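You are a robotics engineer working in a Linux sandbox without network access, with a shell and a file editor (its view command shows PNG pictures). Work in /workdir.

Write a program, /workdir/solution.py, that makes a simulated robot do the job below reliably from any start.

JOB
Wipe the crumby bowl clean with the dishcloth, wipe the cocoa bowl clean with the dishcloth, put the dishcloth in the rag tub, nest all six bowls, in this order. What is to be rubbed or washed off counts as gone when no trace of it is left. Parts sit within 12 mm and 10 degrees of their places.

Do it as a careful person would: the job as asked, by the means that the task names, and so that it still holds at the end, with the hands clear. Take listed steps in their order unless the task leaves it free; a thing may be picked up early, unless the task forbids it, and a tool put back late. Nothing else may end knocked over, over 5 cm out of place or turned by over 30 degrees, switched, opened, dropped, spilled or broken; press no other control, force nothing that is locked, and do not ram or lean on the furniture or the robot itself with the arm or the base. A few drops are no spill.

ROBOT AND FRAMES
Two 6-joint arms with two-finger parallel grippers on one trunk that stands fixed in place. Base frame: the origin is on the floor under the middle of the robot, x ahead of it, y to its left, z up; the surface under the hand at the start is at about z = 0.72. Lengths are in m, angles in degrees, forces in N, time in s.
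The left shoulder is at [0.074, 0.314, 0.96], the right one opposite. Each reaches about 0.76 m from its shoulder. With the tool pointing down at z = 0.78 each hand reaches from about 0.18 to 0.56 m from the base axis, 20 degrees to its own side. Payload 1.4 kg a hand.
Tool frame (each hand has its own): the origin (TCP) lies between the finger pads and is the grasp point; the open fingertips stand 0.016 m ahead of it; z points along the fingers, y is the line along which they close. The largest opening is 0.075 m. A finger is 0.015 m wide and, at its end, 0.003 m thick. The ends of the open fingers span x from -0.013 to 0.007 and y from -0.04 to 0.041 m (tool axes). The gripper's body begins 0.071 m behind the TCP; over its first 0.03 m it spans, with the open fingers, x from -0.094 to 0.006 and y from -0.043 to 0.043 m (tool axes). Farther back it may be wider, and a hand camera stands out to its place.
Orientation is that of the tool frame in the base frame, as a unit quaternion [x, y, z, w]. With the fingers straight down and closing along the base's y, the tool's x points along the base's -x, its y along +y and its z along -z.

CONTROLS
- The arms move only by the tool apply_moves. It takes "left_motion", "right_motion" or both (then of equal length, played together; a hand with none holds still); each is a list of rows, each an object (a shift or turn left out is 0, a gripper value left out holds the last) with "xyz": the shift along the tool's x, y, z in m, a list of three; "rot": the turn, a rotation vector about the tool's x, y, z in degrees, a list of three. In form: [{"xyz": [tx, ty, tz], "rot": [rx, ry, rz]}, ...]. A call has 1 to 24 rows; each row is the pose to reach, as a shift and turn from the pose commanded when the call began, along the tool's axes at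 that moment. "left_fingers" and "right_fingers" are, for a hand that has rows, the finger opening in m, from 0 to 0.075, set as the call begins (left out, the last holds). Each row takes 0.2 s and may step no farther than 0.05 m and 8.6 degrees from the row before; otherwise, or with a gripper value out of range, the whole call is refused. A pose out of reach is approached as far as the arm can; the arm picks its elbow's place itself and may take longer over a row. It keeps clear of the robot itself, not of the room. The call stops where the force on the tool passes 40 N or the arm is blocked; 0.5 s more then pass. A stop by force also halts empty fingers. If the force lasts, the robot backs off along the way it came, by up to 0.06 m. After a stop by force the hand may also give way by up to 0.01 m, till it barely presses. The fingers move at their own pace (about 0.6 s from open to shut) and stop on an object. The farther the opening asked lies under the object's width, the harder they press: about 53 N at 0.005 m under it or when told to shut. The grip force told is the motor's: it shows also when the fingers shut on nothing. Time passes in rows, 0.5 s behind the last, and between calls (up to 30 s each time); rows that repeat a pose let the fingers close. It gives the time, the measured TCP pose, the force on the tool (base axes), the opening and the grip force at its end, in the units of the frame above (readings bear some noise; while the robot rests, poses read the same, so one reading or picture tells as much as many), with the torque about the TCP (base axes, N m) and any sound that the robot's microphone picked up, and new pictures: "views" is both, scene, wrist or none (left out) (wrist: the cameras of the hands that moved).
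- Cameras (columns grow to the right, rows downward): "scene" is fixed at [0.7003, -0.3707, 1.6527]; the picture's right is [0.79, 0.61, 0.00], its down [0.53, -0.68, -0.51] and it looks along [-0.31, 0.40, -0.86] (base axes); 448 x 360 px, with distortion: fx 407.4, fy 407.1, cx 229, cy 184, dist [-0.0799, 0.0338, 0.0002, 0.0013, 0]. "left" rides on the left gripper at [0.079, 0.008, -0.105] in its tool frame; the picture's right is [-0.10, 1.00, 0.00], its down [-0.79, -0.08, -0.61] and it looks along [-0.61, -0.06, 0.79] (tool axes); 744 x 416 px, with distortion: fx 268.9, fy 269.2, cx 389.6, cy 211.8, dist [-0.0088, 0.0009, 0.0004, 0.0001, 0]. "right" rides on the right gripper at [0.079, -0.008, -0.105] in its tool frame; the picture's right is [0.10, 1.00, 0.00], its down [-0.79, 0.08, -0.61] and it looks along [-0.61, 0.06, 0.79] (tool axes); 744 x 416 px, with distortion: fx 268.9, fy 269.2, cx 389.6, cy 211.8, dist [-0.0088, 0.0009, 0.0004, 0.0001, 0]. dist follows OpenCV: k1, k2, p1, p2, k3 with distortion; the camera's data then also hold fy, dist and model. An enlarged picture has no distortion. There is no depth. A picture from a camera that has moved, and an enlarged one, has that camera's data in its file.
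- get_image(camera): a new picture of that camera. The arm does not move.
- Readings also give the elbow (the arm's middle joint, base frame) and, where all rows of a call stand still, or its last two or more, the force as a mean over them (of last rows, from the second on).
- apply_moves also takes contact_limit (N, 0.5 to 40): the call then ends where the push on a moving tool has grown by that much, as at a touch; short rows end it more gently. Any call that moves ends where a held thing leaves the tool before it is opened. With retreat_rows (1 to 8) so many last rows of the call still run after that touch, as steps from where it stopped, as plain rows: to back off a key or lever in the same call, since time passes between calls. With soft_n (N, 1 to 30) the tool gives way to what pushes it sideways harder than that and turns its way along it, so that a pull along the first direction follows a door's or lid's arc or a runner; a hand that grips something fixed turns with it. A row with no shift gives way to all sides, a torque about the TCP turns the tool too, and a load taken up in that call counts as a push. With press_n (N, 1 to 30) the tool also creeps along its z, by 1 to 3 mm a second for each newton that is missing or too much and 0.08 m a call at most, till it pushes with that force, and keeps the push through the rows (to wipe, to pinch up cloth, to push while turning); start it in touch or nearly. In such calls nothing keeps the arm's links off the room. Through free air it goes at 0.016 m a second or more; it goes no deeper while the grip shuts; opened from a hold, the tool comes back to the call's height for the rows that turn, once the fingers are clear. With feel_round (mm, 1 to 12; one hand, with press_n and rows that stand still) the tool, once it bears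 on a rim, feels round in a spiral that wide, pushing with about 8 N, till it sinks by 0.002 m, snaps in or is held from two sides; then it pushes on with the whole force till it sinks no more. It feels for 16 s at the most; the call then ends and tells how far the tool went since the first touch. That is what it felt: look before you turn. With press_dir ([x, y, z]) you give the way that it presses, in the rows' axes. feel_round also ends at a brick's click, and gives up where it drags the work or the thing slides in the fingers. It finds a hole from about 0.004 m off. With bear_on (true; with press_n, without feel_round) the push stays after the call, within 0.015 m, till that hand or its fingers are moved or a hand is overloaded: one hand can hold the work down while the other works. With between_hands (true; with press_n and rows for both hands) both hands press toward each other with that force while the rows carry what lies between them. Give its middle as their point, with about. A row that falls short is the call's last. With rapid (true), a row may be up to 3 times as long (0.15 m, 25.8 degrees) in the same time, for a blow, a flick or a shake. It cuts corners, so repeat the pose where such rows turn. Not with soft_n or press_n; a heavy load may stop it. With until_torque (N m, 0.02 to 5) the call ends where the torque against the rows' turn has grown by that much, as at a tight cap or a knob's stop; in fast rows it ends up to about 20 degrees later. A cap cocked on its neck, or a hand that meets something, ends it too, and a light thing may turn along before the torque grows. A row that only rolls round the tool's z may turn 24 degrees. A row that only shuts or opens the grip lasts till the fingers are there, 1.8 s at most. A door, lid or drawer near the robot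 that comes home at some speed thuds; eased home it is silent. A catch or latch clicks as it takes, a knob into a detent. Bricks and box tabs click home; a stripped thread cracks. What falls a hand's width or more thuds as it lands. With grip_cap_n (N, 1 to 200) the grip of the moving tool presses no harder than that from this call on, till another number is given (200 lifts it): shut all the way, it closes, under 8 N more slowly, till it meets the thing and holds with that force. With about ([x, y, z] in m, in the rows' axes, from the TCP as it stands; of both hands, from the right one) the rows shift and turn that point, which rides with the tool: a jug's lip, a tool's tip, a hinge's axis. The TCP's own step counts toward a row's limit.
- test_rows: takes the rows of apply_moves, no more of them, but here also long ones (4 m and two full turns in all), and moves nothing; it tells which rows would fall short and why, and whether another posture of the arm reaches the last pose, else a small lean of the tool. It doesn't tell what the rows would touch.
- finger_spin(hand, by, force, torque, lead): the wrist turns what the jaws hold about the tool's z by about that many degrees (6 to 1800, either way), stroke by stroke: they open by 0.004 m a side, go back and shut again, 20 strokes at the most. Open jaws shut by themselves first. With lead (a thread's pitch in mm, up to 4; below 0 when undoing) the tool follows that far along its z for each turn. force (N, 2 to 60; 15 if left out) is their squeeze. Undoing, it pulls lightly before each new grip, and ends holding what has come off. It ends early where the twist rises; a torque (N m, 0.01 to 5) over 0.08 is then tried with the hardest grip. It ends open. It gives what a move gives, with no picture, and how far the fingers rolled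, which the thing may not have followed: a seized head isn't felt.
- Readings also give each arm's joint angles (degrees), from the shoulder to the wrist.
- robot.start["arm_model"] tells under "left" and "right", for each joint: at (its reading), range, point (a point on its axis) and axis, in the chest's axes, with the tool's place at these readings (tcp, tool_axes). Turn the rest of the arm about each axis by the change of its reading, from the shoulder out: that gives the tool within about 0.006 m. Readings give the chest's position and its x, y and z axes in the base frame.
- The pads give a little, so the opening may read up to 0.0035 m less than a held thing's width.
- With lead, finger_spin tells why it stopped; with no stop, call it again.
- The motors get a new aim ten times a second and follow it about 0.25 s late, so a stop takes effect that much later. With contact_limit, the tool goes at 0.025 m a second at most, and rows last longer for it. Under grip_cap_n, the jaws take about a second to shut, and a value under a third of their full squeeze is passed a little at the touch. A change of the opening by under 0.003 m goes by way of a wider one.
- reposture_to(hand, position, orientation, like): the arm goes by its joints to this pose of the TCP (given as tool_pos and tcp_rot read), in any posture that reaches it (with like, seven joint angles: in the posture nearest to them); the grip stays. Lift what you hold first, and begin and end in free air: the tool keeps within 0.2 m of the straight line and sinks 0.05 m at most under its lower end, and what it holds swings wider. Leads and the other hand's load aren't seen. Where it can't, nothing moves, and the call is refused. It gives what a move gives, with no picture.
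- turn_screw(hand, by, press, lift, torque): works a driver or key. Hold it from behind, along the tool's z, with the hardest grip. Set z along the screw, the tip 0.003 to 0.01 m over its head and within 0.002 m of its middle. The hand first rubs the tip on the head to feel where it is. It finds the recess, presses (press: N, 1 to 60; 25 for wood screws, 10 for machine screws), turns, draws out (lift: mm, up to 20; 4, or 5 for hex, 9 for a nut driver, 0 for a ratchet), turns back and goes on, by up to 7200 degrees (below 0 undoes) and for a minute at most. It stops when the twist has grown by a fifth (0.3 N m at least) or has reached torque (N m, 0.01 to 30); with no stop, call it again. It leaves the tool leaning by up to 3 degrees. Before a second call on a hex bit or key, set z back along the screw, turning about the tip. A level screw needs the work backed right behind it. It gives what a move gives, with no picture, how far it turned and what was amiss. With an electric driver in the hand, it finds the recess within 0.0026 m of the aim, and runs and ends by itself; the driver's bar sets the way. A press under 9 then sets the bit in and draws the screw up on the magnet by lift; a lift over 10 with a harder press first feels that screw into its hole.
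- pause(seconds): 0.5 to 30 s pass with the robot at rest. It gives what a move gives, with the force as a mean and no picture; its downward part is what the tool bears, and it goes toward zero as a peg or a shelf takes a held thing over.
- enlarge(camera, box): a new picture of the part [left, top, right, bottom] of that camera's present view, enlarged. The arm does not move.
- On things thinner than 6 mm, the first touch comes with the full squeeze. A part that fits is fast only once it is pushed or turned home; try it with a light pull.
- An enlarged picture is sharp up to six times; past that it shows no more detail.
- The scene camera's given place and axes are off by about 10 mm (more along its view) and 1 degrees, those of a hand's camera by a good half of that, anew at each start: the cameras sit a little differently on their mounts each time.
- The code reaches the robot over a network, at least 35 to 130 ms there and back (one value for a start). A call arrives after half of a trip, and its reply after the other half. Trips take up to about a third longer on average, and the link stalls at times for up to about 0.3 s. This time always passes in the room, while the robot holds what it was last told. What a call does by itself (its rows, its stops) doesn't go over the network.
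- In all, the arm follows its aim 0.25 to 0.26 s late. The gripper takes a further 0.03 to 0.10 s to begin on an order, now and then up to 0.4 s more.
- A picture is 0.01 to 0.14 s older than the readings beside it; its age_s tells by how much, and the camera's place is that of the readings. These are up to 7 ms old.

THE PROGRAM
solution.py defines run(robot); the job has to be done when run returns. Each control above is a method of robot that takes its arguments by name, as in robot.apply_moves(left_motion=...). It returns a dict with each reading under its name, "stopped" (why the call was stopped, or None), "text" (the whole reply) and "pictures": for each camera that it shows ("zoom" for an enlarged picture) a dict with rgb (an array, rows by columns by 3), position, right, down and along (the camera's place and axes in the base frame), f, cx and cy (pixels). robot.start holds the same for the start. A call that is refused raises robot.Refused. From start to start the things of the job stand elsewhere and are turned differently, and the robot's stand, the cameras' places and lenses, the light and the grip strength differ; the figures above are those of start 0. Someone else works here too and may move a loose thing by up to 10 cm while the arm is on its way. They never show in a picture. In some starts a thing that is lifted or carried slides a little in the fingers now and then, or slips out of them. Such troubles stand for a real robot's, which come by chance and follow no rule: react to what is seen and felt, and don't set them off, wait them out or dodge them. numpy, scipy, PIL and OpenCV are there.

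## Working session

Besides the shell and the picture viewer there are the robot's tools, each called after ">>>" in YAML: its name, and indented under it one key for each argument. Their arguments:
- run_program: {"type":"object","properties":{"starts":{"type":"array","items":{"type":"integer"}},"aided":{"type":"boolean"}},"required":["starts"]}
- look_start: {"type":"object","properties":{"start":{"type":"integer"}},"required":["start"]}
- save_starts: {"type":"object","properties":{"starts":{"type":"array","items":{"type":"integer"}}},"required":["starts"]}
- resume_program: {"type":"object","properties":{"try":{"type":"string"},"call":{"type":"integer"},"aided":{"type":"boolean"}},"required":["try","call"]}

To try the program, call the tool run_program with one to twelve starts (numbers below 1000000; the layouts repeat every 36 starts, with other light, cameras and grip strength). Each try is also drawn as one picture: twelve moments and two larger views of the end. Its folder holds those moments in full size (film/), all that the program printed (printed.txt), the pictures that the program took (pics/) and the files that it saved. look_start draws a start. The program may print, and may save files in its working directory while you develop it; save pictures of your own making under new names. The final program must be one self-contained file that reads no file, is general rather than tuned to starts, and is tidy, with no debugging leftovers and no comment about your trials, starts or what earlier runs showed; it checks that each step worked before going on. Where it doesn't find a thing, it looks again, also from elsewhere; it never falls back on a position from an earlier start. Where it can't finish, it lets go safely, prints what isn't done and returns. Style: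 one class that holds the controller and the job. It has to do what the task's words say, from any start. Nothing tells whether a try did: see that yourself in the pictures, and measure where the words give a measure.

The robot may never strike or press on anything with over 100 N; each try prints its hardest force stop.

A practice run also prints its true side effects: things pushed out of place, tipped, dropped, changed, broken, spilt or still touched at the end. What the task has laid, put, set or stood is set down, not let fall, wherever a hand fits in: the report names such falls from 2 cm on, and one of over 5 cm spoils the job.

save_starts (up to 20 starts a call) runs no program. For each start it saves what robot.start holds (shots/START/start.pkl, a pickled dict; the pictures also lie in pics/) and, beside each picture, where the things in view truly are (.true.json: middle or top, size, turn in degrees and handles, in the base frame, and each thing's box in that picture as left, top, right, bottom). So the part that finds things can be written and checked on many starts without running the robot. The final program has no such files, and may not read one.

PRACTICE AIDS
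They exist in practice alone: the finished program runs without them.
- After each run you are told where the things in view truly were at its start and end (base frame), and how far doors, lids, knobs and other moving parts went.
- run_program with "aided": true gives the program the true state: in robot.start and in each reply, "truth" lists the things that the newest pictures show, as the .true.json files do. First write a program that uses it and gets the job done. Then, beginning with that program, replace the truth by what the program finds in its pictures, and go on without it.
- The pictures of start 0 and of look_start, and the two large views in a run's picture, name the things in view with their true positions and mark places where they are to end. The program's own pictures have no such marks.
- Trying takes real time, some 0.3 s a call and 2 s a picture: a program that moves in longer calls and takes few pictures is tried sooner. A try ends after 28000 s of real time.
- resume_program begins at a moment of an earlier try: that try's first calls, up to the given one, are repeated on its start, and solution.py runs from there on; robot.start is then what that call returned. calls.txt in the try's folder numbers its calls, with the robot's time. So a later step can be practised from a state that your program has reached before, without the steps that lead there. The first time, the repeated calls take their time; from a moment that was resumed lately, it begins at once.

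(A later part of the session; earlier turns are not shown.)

```bash
cd /workdir && ls && cat src/1_geo.py
```

```text
__pycache__
dev
pics
runs
shots
solution.py
src
src_v1
src_v2
src_v3
start0
"""Wipes two soiled bowls with the dishcloth, puts the cloth in the rag tub and nests six bowls.

Things are found with the hand cameras: a vessel by its rolled rim, the cloth by its colour.
A pose is a pair (position, rotation matrix) in the base frame.
"""
from types import SimpleNamespace

import cv2
import numpy as np
from scipy.spatial import ConvexHull
from scipy.spatial.transform import Rotation

UP = np.array([0.0, 0.0, 1.0])
TABLE = 0.72

CRUMBY, COCOA, TUB, CLOTH = "crumby bowl", "cocoa bowl", "rag tub", "dishcloth"
LARGE, MEDIUM, SMALL, TINY = (f"{size} prep bowl" for size in ("large", "medium", "small", "tiny"))
BOWLS = (CRUMBY, COCOA, LARGE, MEDIUM, SMALL, TINY)
VESSELS = BOWLS + (TUB,)
RADIUS = dict(zip(VESSELS + (CLOTH,), (0.1105, 0.0955, 0.0815, 0.0675, 0.0545, 0.0415, 0.074, 0.07)))
HEIGHT = dict(zip(VESSELS + (CLOTH,), (0.059, 0.054, 0.050, 0.046, 0.041, 0.036, 0.075, 0.015)))
FLARE = dict(zip(BOWLS, np.radians((30, 29, 29, 25, 21, 19))))  # the wall's lean under the rim
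BITE = dict(zip(BOWLS, (0.032, 0.027, 0.026, 0.024, 0.021, 0.018)))  # fingertips below the rim
FLOOR_SHARE = 0.53  # a bowl's flat floor against its rim
SHEET = 0.002  # thickness of a bowl's floor
BEAD = 0.002  # radius of the roll at a rim
GLOSSY = 0.48  # log contrast inside a vessel that parts the steel bowls from the matt tub

SHOULDER = {"left": np.array([0.06, 0.3, 0.96]), "right": np.array([0.06, -0.3, 0.96])}
OTHER = {"left": "right", "right": "left"}
SHOULDER_OFFSET, UPPER_ARM, FOREARM, ELBOW_BEND = 0.02, 0.264, 0.2522, 0.2405
WRIST_LINK, HAND_LENGTH, HAND_OFFSET, FINGERTIP = 0.074, 0.1663, 0.044, 0.016
PAD_MIDDLE = -0.006  # along the tool's x
JOINT_LOW = np.radians([-100, -70, 14, -88, -88, -118])
JOINT_HIGH = np.radians([100, 118, 165, 88, 88, 118])
JOINT_LAG = np.radians([0.2, 0.85, 0.55, 0.55, 0.6, 0.45])  # friction holds a joint this far back
PLATFORM_FRONT, PLATFORM_BOTTOM, PLATFORM_TOP = 0.17, 0.82, 0.895


# ---------------------------------------------------------------- geometry

def turn(vector):
    return cv2.Rodrigues(np.asarray(vector, float))[0]


def turn_vector(matrix):
    return Rotation.from_matrix(matrix).as_rotvec()


def unit(vector):
    return vector / (np.linalg.norm(vector, axis=-1, keepdims=True) + 1e-12)


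def level(vector):
    return np.array([vector[0], vector[1], 0.0])


def apart(a, b):
    return float(np.hypot(a[0] - b[0], a[1] - b[1]))


def heading(angle):
    return np.array([np.cos(angle), np.sin(angle), 0.0])


def ring(count):
    angle = np.linspace(0, 2 * np.pi, count, endpoint=False)
    return np.column_stack([np.cos(angle), np.sin(angle), np.zeros(count)])


def righting(normal):
    """The smallest turn that points this direction straight up, as a rotation vector."""
    return unit(np.cross(normal, UP)) * np.arccos(np.clip(normal[2], -1, 1))


def rim_height(name):
    return TABLE + HEIGHT[name] - BEAD


def pointing_down(yaw=0.0, lean=0.0, outward=(1.0, 0.0, 0.0)):
    """Fingers down, turned by yaw, then swung by lean so that they point more outward."""
    return turn(np.cross(outward, UP) * lean) @ turn(UP * yaw) @ np.diag([-1.0, 1.0, -1.0])


def rim_grip(name, centre, azimuth, side, lean):
    """Pose with one finger inside and one outside the wall of a level bowl with this rim centre."""
    out = heading(azimuth)
    along = -(np.cos(lean) * UP + np.sin(lean) * out)
    closing = side * (np.cos(lean) * out - np.sin(lean) * UP)
    rotation = np.column_stack([np.cross(closing, along), closing, along])
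    top = centre + out * (RADIUS[name] - 1.5 * BEAD) + UP * BEAD
    return top + rotation @ [-PAD_MIDDLE, 0.0, BITE[name] - FINGERTIP], rotation


def held_bowl(name, grasp):
    """Rim centre and axes of a held bowl in the tool frame.

    The grasp is the rim's point between the fingers, the wall's flare (signed by its side) and the pitch.
    """
    axes = turn([0.0, grasp[4], 0.0]) @ turn([grasp[3], 0.0, 0.0]) @ np.diag([-1.0, 1.0, -1.0])
    return grasp[:3] + np.sign(grasp[3]) * (RADIUS[name] - BEAD) * axes[:, 1], axes


def shifted(pose, shift):
    return pose[0] + shift, pose[1]


def backed(pose, distance):
    return shifted(pose, -distance * pose[1][:, 2])


def line(start, end, step=0.04, turn_step=0.12):
    """Evenly spaced poses after start, up to end."""
    spin = turn_vector(start[1].T @ end[1])
    count = int(max(np.linalg.norm(end[0] - start[0]) / step, np.linalg.norm(spin) / turn_step)) + 1
    return [(start[0] + (end[0] - start[0]) * t, start[1] @ turn(spin * t)) for t in np.arange(1, count + 1) / count]


def posture(hand, pose):
    """Joint angles for a pose, the arm's length to spare, and the two wrist points."""
    position, rotation = pose
    along = rotation[:, 2]
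    wrist = position - HAND_LENGTH * along - HAND_OFFSET * rotation[:, 0]
    reach = wrist - SHOULDER[hand]
    azimuth = np.arctan2(reach[1], reach[0])
    out, side = heading(azimuth), heading(azimuth + np.pi / 2)
    pitch = np.arctan2(-along[2], along @ out)
    link = WRIST_LINK * (np.cos(pitch) * out - np.sin(pitch) * UP)
    ahead, above = (reach - link) @ out - SHOULDER_OFFSET, (reach - link)[2]
    spare = UPPER_ARM + FOREARM - np.hypot(ahead, above)
    span = UPPER_ARM + FOREARM - min(max(spare, 1e-6), 0.48)
    shoulder = (np.pi / 2 - np.arctan2(above, ahead)
                - np.arccos((UPPER_ARM ** 2 + span ** 2 - FOREARM ** 2) / (2 * UPPER_ARM * span)))
    elbow = ELBOW_BEND + np.arccos((span ** 2 - UPPER_ARM ** 2 - FOREARM ** 2) / (2 * UPPER_ARM * FOREARM))
    unrolled = -np.sin(pitch) * out - np.cos(pitch) * UP
    angles = np.array([azimuth, shoulder, elbow, pitch - shoulder - elbow + np.pi / 2,
                       np.arcsin(np.clip(along @ side, -1, 1)),
                       np.arctan2(-unrolled @ rotation[:, 1], unrolled @ rotation[:, 0])])
    return SimpleNamespace(angles=angles, spare=spare, wrist=wrist, knuckle=wrist - link,
                           motor=wrist - 0.05 * unrolled)


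def pose_of(hand, angles):
    azimuth, shoulder, elbow, bend, swing, roll = angles
    out, side = heading(azimuth), heading(azimuth + np.pi / 2)
    forearm, pitch = shoulder + elbow - ELBOW_BEND, shoulder + elbow + bend - np.pi / 2
    link = np.cos(pitch) * out - np.sin(pitch) * UP
    wrist = (SHOULDER[hand] + SHOULDER_OFFSET * out + WRIST_LINK * link
             + UPPER_ARM * (np.sin(shoulder) * out + np.cos(shoulder) * UP)
             + FOREARM * (np.sin(forearm) * out + np.cos(forearm) * UP))
    along = np.cos(swing) * link + np.sin(swing) * side
    across = turn(along * roll) @ (-np.sin(pitch) * out - np.cos(pitch) * UP)
    return (wrist + HAND_LENGTH * along + HAND_OFFSET * across,
            np.column_stack([across, np.cross(along, across), along]))


def freedom(hand, pose):
    """Degrees left to the nearest joint stop; the arm's full stretch counts 1 degree to 2 mm."""
    arm = posture(hand, pose)
    stops = np.minimum(arm.angles - JOINT_LOW, JOINT_HIGH - arm.angles)
    stops[2] = JOINT_HIGH[2] - arm.angles[2]
    return min(np.degrees(stops.min()), arm.spare * 500)


def sweep(hand, start, end):
    """Like line, but the hand turns the way its joints allow, and keeps within their reach."""
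    first, last = posture(hand, start).angles, posture(hand, end).angles
    fine = [(start[0] + (end[0] - start[0]) * t, pose_of(hand, first + (last - first) * t)[1])
            for t in np.linspace(0, 1, 9)]
    spin = sum(np.linalg.norm(turn_vector(a[1].T @ b[1])) for a, b in zip(fine, fine[1:]))
    count = int(max(np.linalg.norm(end[0] - start[0]) / 0.04, spin / 0.125)) + 1
    return [(start[0] + (end[0] - start[0]) * t, pose_of(hand, first + (last - first) * t)[1])
            for t in np.arange(1, count + 1) / count]


def hand_balls(hand, pose, opening):
    """Balls (centres and radii) that stand in for the fingers, the camera and the wrist."""
    local = [[x, side * (opening / 2 + thickness), FINGERTIP - 0.078 * share, 0.0]
             for share, thickness in ((0.2, 0.006), (0.4, 0.01), (0.6, 0.018), (0.8, 0.025), (1.0, 0.033))
             for side in (-1, 1) for x in (0.007 - 0.011 * share, -0.013 - 0.05 * share)]
    local += [[x, y, -0.072, 0.0] for x in (0.006, -0.044, -0.094) for y in (-0.045, 0.0, 0.045)]
    local = np.array(local + [[0.085, 0.0, -0.107, 0.018], [0.04, 0.0, -0.115, 0.012]])
    arm = posture(hand, pose)
    return (np.vstack([pose[0] + local[:, :3] @ pose[1].T, arm.wrist, arm.knuckle, arm.motor]),
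            np.r_[local[:, 3], 0.05, 0.05, 0.04])
```

```bash
cd /workdir && cat src/2_vis.py
```

```text
# ---------------------------------------------------------------- pictures

def make_view(picture):
    """A picture with its camera, its edges (double-angle form, length 0 to 1) and its sharp slopes."""
    view = SimpleNamespace(
        rgb=picture["rgb"], eye=np.array(picture["position"], float),
        axes=np.array([picture["right"], picture["down"], picture["along"]], float),
        f=np.array([picture["f"], picture.get("fy", picture["f"])]),
        centre=np.array([picture["cx"], picture["cy"]]),
        dist=np.array(picture.get("dist", np.zeros(5)), float))
    view.clear = np.zeros(view.rgb.shape[:2], np.uint8)
    view.clear[2:-2, 2:-2] = 1
    view.grey = np.log(view.rgb.astype(np.float32).mean(axis=2) + 15)
    fine = cv2.GaussianBlur(view.grey, (0, 0), 0.8) - cv2.GaussianBlur(view.grey, (0, 0), 3.0)
    gx, gy = cv2.Scharr(fine, -1, 1, 0) / 32, cv2.Scharr(fine, -1, 0, 1) / 32
    power = gx * gx + gy * gy
    local = cv2.GaussianBlur(power, (0, 0), 3.0)
    floor = max(0.006, 2.2 * float(np.sqrt(np.percentile(power, 30))))
    view.edges = np.dstack([gx * gx - gy * gy, 2 * gx * gy]) / (power + 0.6 * local + floor ** 2)[..., None]
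    colour = np.log(view.rgb.astype(np.float32) + 12)
    shades = np.dstack([colour.mean(axis=2), 2.5 * (colour[..., 2] - colour[..., 0])])
    sharp = cv2.GaussianBlur(shades, (0, 0), 0.8) - cv2.GaussianBlur(shades, (0, 0), 2.2)
    view.slopes = np.dstack([cv2.Scharr(sharp, -1, 1, 0), cv2.Scharr(sharp, -1, 0, 1)]) / 32
    return view


def project(view, points):
    local = (points - view.eye) @ view.axes.T
    depth = np.maximum(local[..., 2], 1e-3)
    x, y = np.clip(local[..., 0] / depth, -2, 2), np.clip(local[..., 1] / depth, -2, 2)
    k1, k2, p1, p2, _ = view.dist
    r2 = x * x + y * y
    gain = 1 + r2 * (k1 + r2 * k2)
    return view.centre + view.f * np.stack([x * gain + 2 * p1 * x * y + p2 * (r2 + 2 * x * x),
                                            y * gain + 2 * p2 * x * y + p1 * (r2 + 2 * y * y)], -1)


def rays(view, pixels):
    matrix = np.array([[view.f[0], 0, view.centre[0]], [0, view.f[1], view.centre[1]], [0, 0, 1]])
    flat = cv2.undistortPoints(np.asarray(pixels, float).reshape(-1, 1, 2), matrix, view.dist)[:, 0]
    return unit(np.column_stack([flat, np.ones(len(flat))]) @ view.axes)


def sample(image, pixels):
    grid = pixels.reshape(-1, pixels.shape[-2], 2).astype(np.float32)
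    parts = [cv2.remap(image, grid[i:i + 30000], None, cv2.INTER_LINEAR) for i in range(0, len(grid), 30000)]
    return np.concatenate(parts).reshape(pixels.shape[:-1] + image.shape[2:])


def on_plane(view, pixels, height):
    levelling = turn([*view.error[1:], 0.0])
    eye, direction = view.pivot + levelling @ (view.eye - view.pivot), rays(view, pixels) @ levelling.T
    return eye + direction * ((height + view.error[0] - eye[2]) / np.minimum(direction[:, 2], -0.05))[:, None]


def hide(view, points, margin=0):
    """Takes the outline of these points out of the part of the picture that is searched."""
    hull = cv2.convexHull(project(view, points).astype(np.int32))
    cv2.fillConvexPoly(view.clear, hull, 0)
    if margin:
        cv2.polylines(view.clear, [hull], True, 0, 2 * margin)


def hide_gripper(view, pose, opening):
    half = opening / 2
    finger = np.array([[0.008, half - 0.002, 0.017], [0.008, half + 0.006, 0.017], [-0.015, half - 0.002, 0.016],
                       [-0.004, half + 0.030, -0.045], [-0.004, half + 0.034, -0.066],
                       [-0.06, half - 0.002, -0.06], [-0.06, half + 0.032, -0.066]])
    body = np.array([[x, y, -0.06] for x in (-0.006, -0.2) for y in (-0.06, 0.06)])
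    for part in (finger, finger * [1, -1, 1], body):
        hide(view, pose[0] + part @ pose[1].T)


def find_tip(grey, near):
    """Pixel of the dark fingertip that points up near the expected pixel."""
    u, v = np.round(near).astype(int)
    patch = cv2.GaussianBlur(grey[v - 35:v + 55, u - 55:u + 55], (0, 0), 0.8)
    dark, light = np.percentile(patch[55:], 12), np.percentile(patch[:45], 60)
    mask = (patch < dark + 0.42 * (light - dark)).astype(np.uint8)
    labels = cv2.connectedComponents(cv2.morphologyEx(mask, cv2.MORPH_OPEN, np.ones((3, 3))))[1]
    bottom = labels[-1][labels[-1] > 0]
    if not len(bottom):
        return None
    rows, columns = np.nonzero(labels == np.bincount(bottom).argmax())
    top = rows <= rows.min() + 2
    if rows.min() == 0 or np.ptp(columns[top]) > 10:
        return None
    return np.array([u - 55 + columns[top].mean(), v - 35 + rows.min()])


def outline(view, points):
    """Pixels of closed curves and their outward normals in the picture."""
    pixels = project(view, points)
    along = unit(np.roll(pixels, -1, -2) - np.roll(pixels, 1, -2))
    return pixels, np.stack([-along[..., 1], along[..., 0]], -1)


def agreement(edges, pixels, normals):
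    field = sample(edges, pixels)
    nx, ny = normals[..., 0], normals[..., 1]
    return field[..., 0] * (nx * nx - ny * ny) + 2 * field[..., 1] * nx * ny


def tilted(points, tilt, pivot):
    """Points of a level world in the frame of the readings, which is tilted about pivot."""
    return (points - pivot) @ turn([tilt[0], tilt[1], 0.0]) + pivot


def rim_points(rims, count):
    """Middle lines of rims, which are rows of offset (x, y, z) and radius."""
    return rims[:, None, :3] + (rims[:, None, 3:] - BEAD) * ring(count)


def lone_rim(name):
    return np.array([[0.0, 0.0, 0.0, RADIUS[name]]])


def rim_frame(view, points):
    """Pixels, normals and pixels to the millimetre along rims, each as one flat list."""
    pixels, normals = outline(view, points)
    across = unit(np.cross(np.roll(points, -1, -2) - np.roll(points, 1, -2), points - view.eye))
    scale = np.abs(((project(view, points + 0.001 * across) - pixels) * normals).sum(-1)).clip(0.5, 10)
    return pixels.reshape(-1, 1, 2), normals.reshape(-1, 1, 2), scale.reshape(-1, 1)


def band_match(view, pixels, normals, scale):
    """How much each place across a line, in quarter millimetres, looks like the middle of a rim.

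    A rim is a light band with a sharp outer edge. Three points along the line give one row.
    """
    places = pixels + (np.arange(-64, 65) / 4 * scale)[..., None] * normals
    seen = (sample(view.clear, places) > 0).reshape(-1, 3, 129).all(axis=1)
    slopes = sample(view.slopes, places)
    slopes = slopes[..., :2] * normals[..., :1] + slopes[..., 2:] * normals[..., 1:]
    slopes = (slopes.reshape(-1, 3, 129, 2).mean(axis=1) * seen[..., None]).astype(np.float32)
    power = (slopes ** 2).sum(axis=-1)
    norm = power + 6 * cv2.blur(power, (49, 3)) + 0.004 ** 2
    light, blue = slopes[..., 0] / np.sqrt(norm), slopes[..., 1] / np.sqrt(norm)
    match = (np.roll(power / norm + 0.35 * blue, -8, 1) - 0.3 * np.roll(cv2.blur(light, (5, 1)), -7, 1)
             + 0.4 * np.roll(cv2.blur(light, (13, 1)), 7, 1))
    usual = (match * seen).sum(axis=1, keepdims=True) / (seen.sum(axis=1, keepdims=True) + 1)
    return np.where(np.roll(seen, -8, 1), match - usual, 0).astype(np.float32), seen[:, 56:73].all(axis=1)


def refine(view, shape, start, prior, spread, reach):
    """Fits the five values from which shape makes rims, by trials that narrow down from within reach of start."""
    state, chance = np.array(start, float), np.random.default_rng(0)
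    for span in (1000 * reach, 2.0):
        pixels, normals, scale = rim_frame(view, shape(state))
        match, seen = band_match(view, pixels, normals, scale)
        effect = np.hstack([((project(view, shape(state + 1e-4 * axis)).reshape(-1, 1, 2) - pixels) * normals).sum(2)
                            for axis in np.eye(5)]) / (1e-4 * scale)
        effect = effect[1::3]
        firmness = effect[seen].T @ effect[seen] / max(seen.sum(), 1) + np.diag((0.5 * span / spread) ** 2)
        stride = np.linalg.cholesky(np.linalg.inv(firmness)).T
        best, width = np.zeros((1, 5)), span / 4
        for blur, keep in ((0.25 * span, 30), (0.15 * span, 12), (0.1 * span, 6)):
            steps = chance.normal(size=(len(best), 2400 // len(best), 5)) @ stride
            trials = np.vstack([best, (best[:, None] + width * steps).reshape(-1, 5)])
            columns = np.rint(4 * trials @ effect.T).clip(-52, 52).astype(np.int32) + 64
            soft = cv2.GaussianBlur(match, (0, 0), 2.8 * blur, sigmaY=0.01)
            merit = soft.take(columns + 129 * np.arange(len(soft), dtype=np.int32)).mean(axis=1)
            order = np.argsort(0.003 * (((state + trials - prior) / spread) ** 2).sum(axis=1) - merit)
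            best, fitness, width = trials[order[:keep]], merit[order[0]], 0.35 * blur
        state = state + best[0]
    pixels, normals, scale = (part[1::3] for part in rim_frame(view, shape(state)))
    band = pixels + (np.linspace(-2.6, 2.6, 9) * scale)[..., None] * normals
    strength = np.linalg.norm(sample(view.edges, band), axis=-1)
    aligned = (agreement(view.edges, band, normals) / (strength + 1e-6)).clip(0) ** 8
    support = np.clip((strength * (1.3 * aligned - 0.3)).mean(axis=1) / 0.25, -1, 1) @ seen
    score = (0.5 * support + 0.8 * len(seen) * fitness) / max(seen.sum(), 0.3 * len(seen))
    return SimpleNamespace(state=state, rim=shape(state)[0, ::3], seen=seen.mean(), score=score)


def fit_rims(view, rims, start, prior, spread, pivot, reach):
    """Fits the centre and tilt of a set of rims.

    The tilt is about pivot (the hand's own error), or without one about the centre.
    """
    circles = rim_points(rims, 300 if len(rims) < 3 else 150)
    fit = refine(view, lambda values: tilted(values[:3] + circles, values[3:], values[:3] if pivot is None else pivot),
                 start, prior, spread, reach)
    fit.centre, fit.tilt = fit.state[:3], fit.state[3:]
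    fit.score -= 0.02 * (((fit.state - prior) / spread)[2:] ** 2).sum()
    return fit


def softened(view, pixels):
    return cv2.GaussianBlur(view.edges * view.clear[..., None], (0, 0), max(0.8, pixels))


def rough_match(view, edges, rims):
    """How well each set of rims, given as points, lies on edges."""
    pixels, normals = outline(view, rims)
    seen = sample(view.clear, pixels) > 0
    return ((agreement(edges, pixels, normals) * seen).sum(axis=(-1, -2))
            / np.maximum(seen.sum(axis=(-1, -2)), 0.55 * rims.shape[-2] * rims.shape[-3]))


def peaks(scores, count):
    """Indices of the highest local peaks of a table of scores."""
    places = np.argwhere(scores >= cv2.dilate(scores, np.ones((3, 3))))
    return sorted(map(tuple, places), key=lambda at: -scores[at])[:count]


def find_rims(view, rims, near, span, doubt=(0.007, 0.045), error=None, loose=False, count=5):
    """Fits, best first, of a set of rims within span of a guessed centre.

    error is the rise and tilt to expect, doubt that of the two; loose rims may be tilted by themselves.
    """
    error = view.error if error is None else error
    near, tilt = near + UP * error[0], error[1:]
    distance, radius = np.linalg.norm(near - view.eye), rims[0, 3]
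    step = float(np.clip(distance * 0.016, 0.0025, 0.0055))
    axis = np.arange(-int(span / step), int(span / step) + 1) * step
    flat = near + np.stack(np.meshgrid(axis, axis, [0.0], indexing="ij"), -1)[:, :, 0]
    scale_doubt = (doubt[0] + doubt[1] * apart(near, view.pivot)) / max(view.eye[2] - near[2], 0.05)
    layers = int(np.clip(round(1.5 * scale_doubt * radius / step), 0, 3))
    depths = np.arange(-layers, layers + 1)[:, None] * step / radius
    centres = flat[:, :, None] + depths * (flat - view.eye)[:, :, None]
    edges, circles = softened(view, 0.55 * step * view.f[0] / distance), rim_points(rims, 36 if len(rims) < 3 else 20)
    scores = np.full(centres.shape[:3], -1.0, np.float32)
    framed = (np.abs(project(view, flat) - view.centre) < 1.15 * view.centre).all(axis=-1) | (span < 0.05)
    for index in np.flatnonzero(framed.any(axis=1)):
        row = centres[index, framed[index]][..., None, None, :]
        scores[index, framed[index]] = rough_match(view, edges, tilted(row + circles, tilt, row if loose else view.pivot))
    spread = np.array([0.2, 0.2, doubt[0], doubt[1], doubt[1]])
    fits = [fit_rims(view, rims, np.r_[centres[at][scores[at].argmax()], tilt], np.r_[flat[at], tilt], spread,
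                     None if loose else view.pivot, 0.009) for at in peaks(scores.max(axis=2), count)]
    return sorted(fits, key=lambda fit: -fit.score)


def find_held(view, pose, name, grasp, looseness):
    """Fits the grasp, as held_bowl takes it, of a rim that runs between the fingers."""
    circle = rim_points(lone_rim(name), 300)

    def shape(values, stride=1):
        centre, axes = held_bowl(name, values)
        return pose[0] + (centre + circle[:, ::stride] @ axes.T) @ pose[1].T

    spread = np.array([0.002, 0.0007, 0.003, 0.05, 0.05]) * [1, 1, min(looseness, 2), looseness, looseness]
    angles = np.linspace(-2, 2, 1 + 2 * int(4 * looseness)) * spread[3]
    guesses = grasp + np.array([[[[0, 0, slide, flare, pitch] for slide in np.linspace(-2, 2, 7) * spread[2]]
                                 for pitch in angles] for flare in angles])
    rims = np.array([shape(guess, 10) for guess in guesses.reshape(-1, 5)])
    scores = rough_match(view, softened(view, 2.5), rims).reshape(guesses.shape[:3]).astype(np.float32)
    return max((refine(view, shape, guesses[at][scores[at].argmax()], grasp, spread, 0.006)
                for at in peaks(scores.max(axis=2), 3)), key=lambda fit: fit.score)


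def gloss(view, fit):
    """How far the glints inside a rim outshine its duller parts: under GLOSSY for the tub, over it for steel."""
    middle = fit.rim.mean(axis=0)
    pixels = np.array([project(view, middle + (fit.rim - middle) * share) for share in np.arange(0.1, 0.85, 0.05)])
    seen = (sample(view.clear, pixels) > 0) & (sample(cv2.dilate(cloth_mask(view), np.ones((13, 13))), pixels) == 0)
    return np.ptp(np.percentile(sample(view.grey, pixels)[seen], (20, 97))) if seen.mean() > 0.2 else GLOSSY


def mismatch(view, name, fit):
    """Marks down a fit whose surface is wrong for it; only the tub and two bowls are alike in size."""
    sense = {TUB: 1, LARGE: -1, MEDIUM: -1}.get(name, 0)
    return sense and float(np.clip(4 * sense * (gloss(view, fit) - GLOSSY), 0, 0.4))


def find_vessels(view, names):
    """The vessels that a wide view shows, as fits by name; a floor inside a rim is not taken for one."""
    fits = []
    for name in names:
        for fit in find_rims(view, lone_rim(name), level(view.eye + 0.15 * view.axes[2]) + UP * rim_height(name), 0.32):
            if fit.score > 0.45 and fit.seen > 0.45:
                fit.score -= mismatch(view, name, fit)
                fit.name, fit.outline = name, project(view, fit.rim).astype(np.float32)
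                fits += [fit] * bool(fit.score > 0.45)
    kept = []
    for fit in sorted(fits, key=lambda fit: -fit.score):
        if all(np.linalg.norm(fit.outline - other.outline, axis=1).mean() > 0.2 * np.ptp(fit.outline, axis=0).mean()
               for other in kept):
            kept.append(fit)
    found = {}
    for fit in kept:
        middle = tuple(map(float, fit.outline.mean(0)))
        if not any(cv2.pointPolygonTest(other.outline, middle, False) > 0
                   and cv2.contourArea(other.outline) > cv2.contourArea(fit.outline) for other in kept):
            found.setdefault(fit.name, fit)
    return found


def cloth_mask(view):
    """Pixels as red as the cloth, clean or soiled; crumbs, card and floor are yellower."""
    colour = np.log(cv2.GaussianBlur(view.rgb, (0, 0), 1.0).astype(np.float32) + 6)
    red, yellow = colour[..., 0] - colour[..., 1], colour[..., 1] - colour[..., 2]
    red, yellow = red - np.median(red), yellow - np.median(yellow)
    mask = ((red - 0.7 * np.maximum(yellow, 0) > 0.2) & (colour[..., 0] > 3.5)).astype(np.uint8)
    mask = cv2.morphologyEx(mask, cv2.MORPH_OPEN, np.ones((3, 3)))
    return cv2.morphologyEx(mask, cv2.MORPH_CLOSE, cv2.getStructuringElement(cv2.MORPH_ELLIPSE, (13, 13)))


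def find_cloth(view):
    """The largest cloth-coloured patch, laid out on the table, or None."""
    patches = []
    for contour in cv2.findContours(cloth_mask(view), cv2.RETR_EXTERNAL, cv2.CHAIN_APPROX_NONE)[0]:
        if cv2.contourArea(contour) < 200:
            continue
        pixels = contour[:, 0].astype(float)
        edge = (on_plane(view, pixels, TABLE + 0.008)[:, :2] * 1000).astype(np.float32)
        moments = cv2.moments(edge)
        centre = np.array([moments["m10"], moments["m01"], 0.0]) / max(moments["m00"], 1.0) / 1000
        if 1500 < moments["m00"] < 55000 and apart(centre, view.eye) < 1.4 * (view.eye[2] - TABLE):
            whole = sample(cv2.erode(view.clear, np.ones((5, 5))), pixels[None]).mean()
            patches.append(SimpleNamespace(centre=centre, edge=edge, area=moments["m00"] * 1e-6, whole=whole,
                                           yaw=np.radians(cv2.minAreaRect(edge)[2])))
    return max(patches, key=lambda patch: patch.area, default=None)


def specks(image):
    """How much each pixel is the middle of a small round hollow; lines and steps count for nothing."""
    depths = []
    for size in (2.0, 3.5):
        soft = cv2.GaussianBlur(image, (0, 0), size)
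        xx, yy, xy, x, y = (cv2.Sobel(soft, -1, *order) for order in ((2, 0), (0, 2), (1, 1), (1, 0), (0, 1)))
        depths.append(size ** 2 * ((xx + yy) / 2 - 1.6 * np.hypot((xx - yy) / 2, xy)) - size * np.hypot(x, y) / 4)
    return np.max(depths, axis=0)


def find_traces(view, name, fit):
    """Specks on a bowl's floor as offsets from its middle, and which of the floor's points are hidden.

    Crumbs show by their yellow, cocoa by its darkness.
    """
    axis = np.arange(-0.7 * RADIUS[name], 0.7 * RADIUS[name], 0.0004)
    offsets = np.stack(np.meshgrid(axis, axis, [0.0]), -1)[:, :, 0]
    share = np.linalg.norm(offsets, axis=-1) / RADIUS[name]
    pixels = project(view, tilted(fit.centre - UP * (HEIGHT[name] - BEAD - SHEET) + offsets, fit.tilt, view.pivot))
    colour = np.log(sample(view.rgb.astype(np.float32), pixels) + 10)
    warmth = colour[..., 0] - colour[..., 2]
    covered = (cv2.GaussianBlur(warmth, (0, 0), 2) > np.percentile(warmth, 30) + 0.22).astype(np.uint8)
    covered = cv2.morphologyEx(covered, cv2.MORPH_OPEN, np.ones((17, 17))) | (sample(view.clear, pixels) == 0)
    hidden = cv2.dilate(covered, np.ones((15, 15))) > 0
    marked = specks(-warmth) > 0.03 if name == CRUMBY else specks(colour.mean(axis=2)) > 0.035
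    return offsets[marked & ~hidden & (share < FLOOR_SHARE + 0.04)], hidden[share < FLOOR_SHARE]
```

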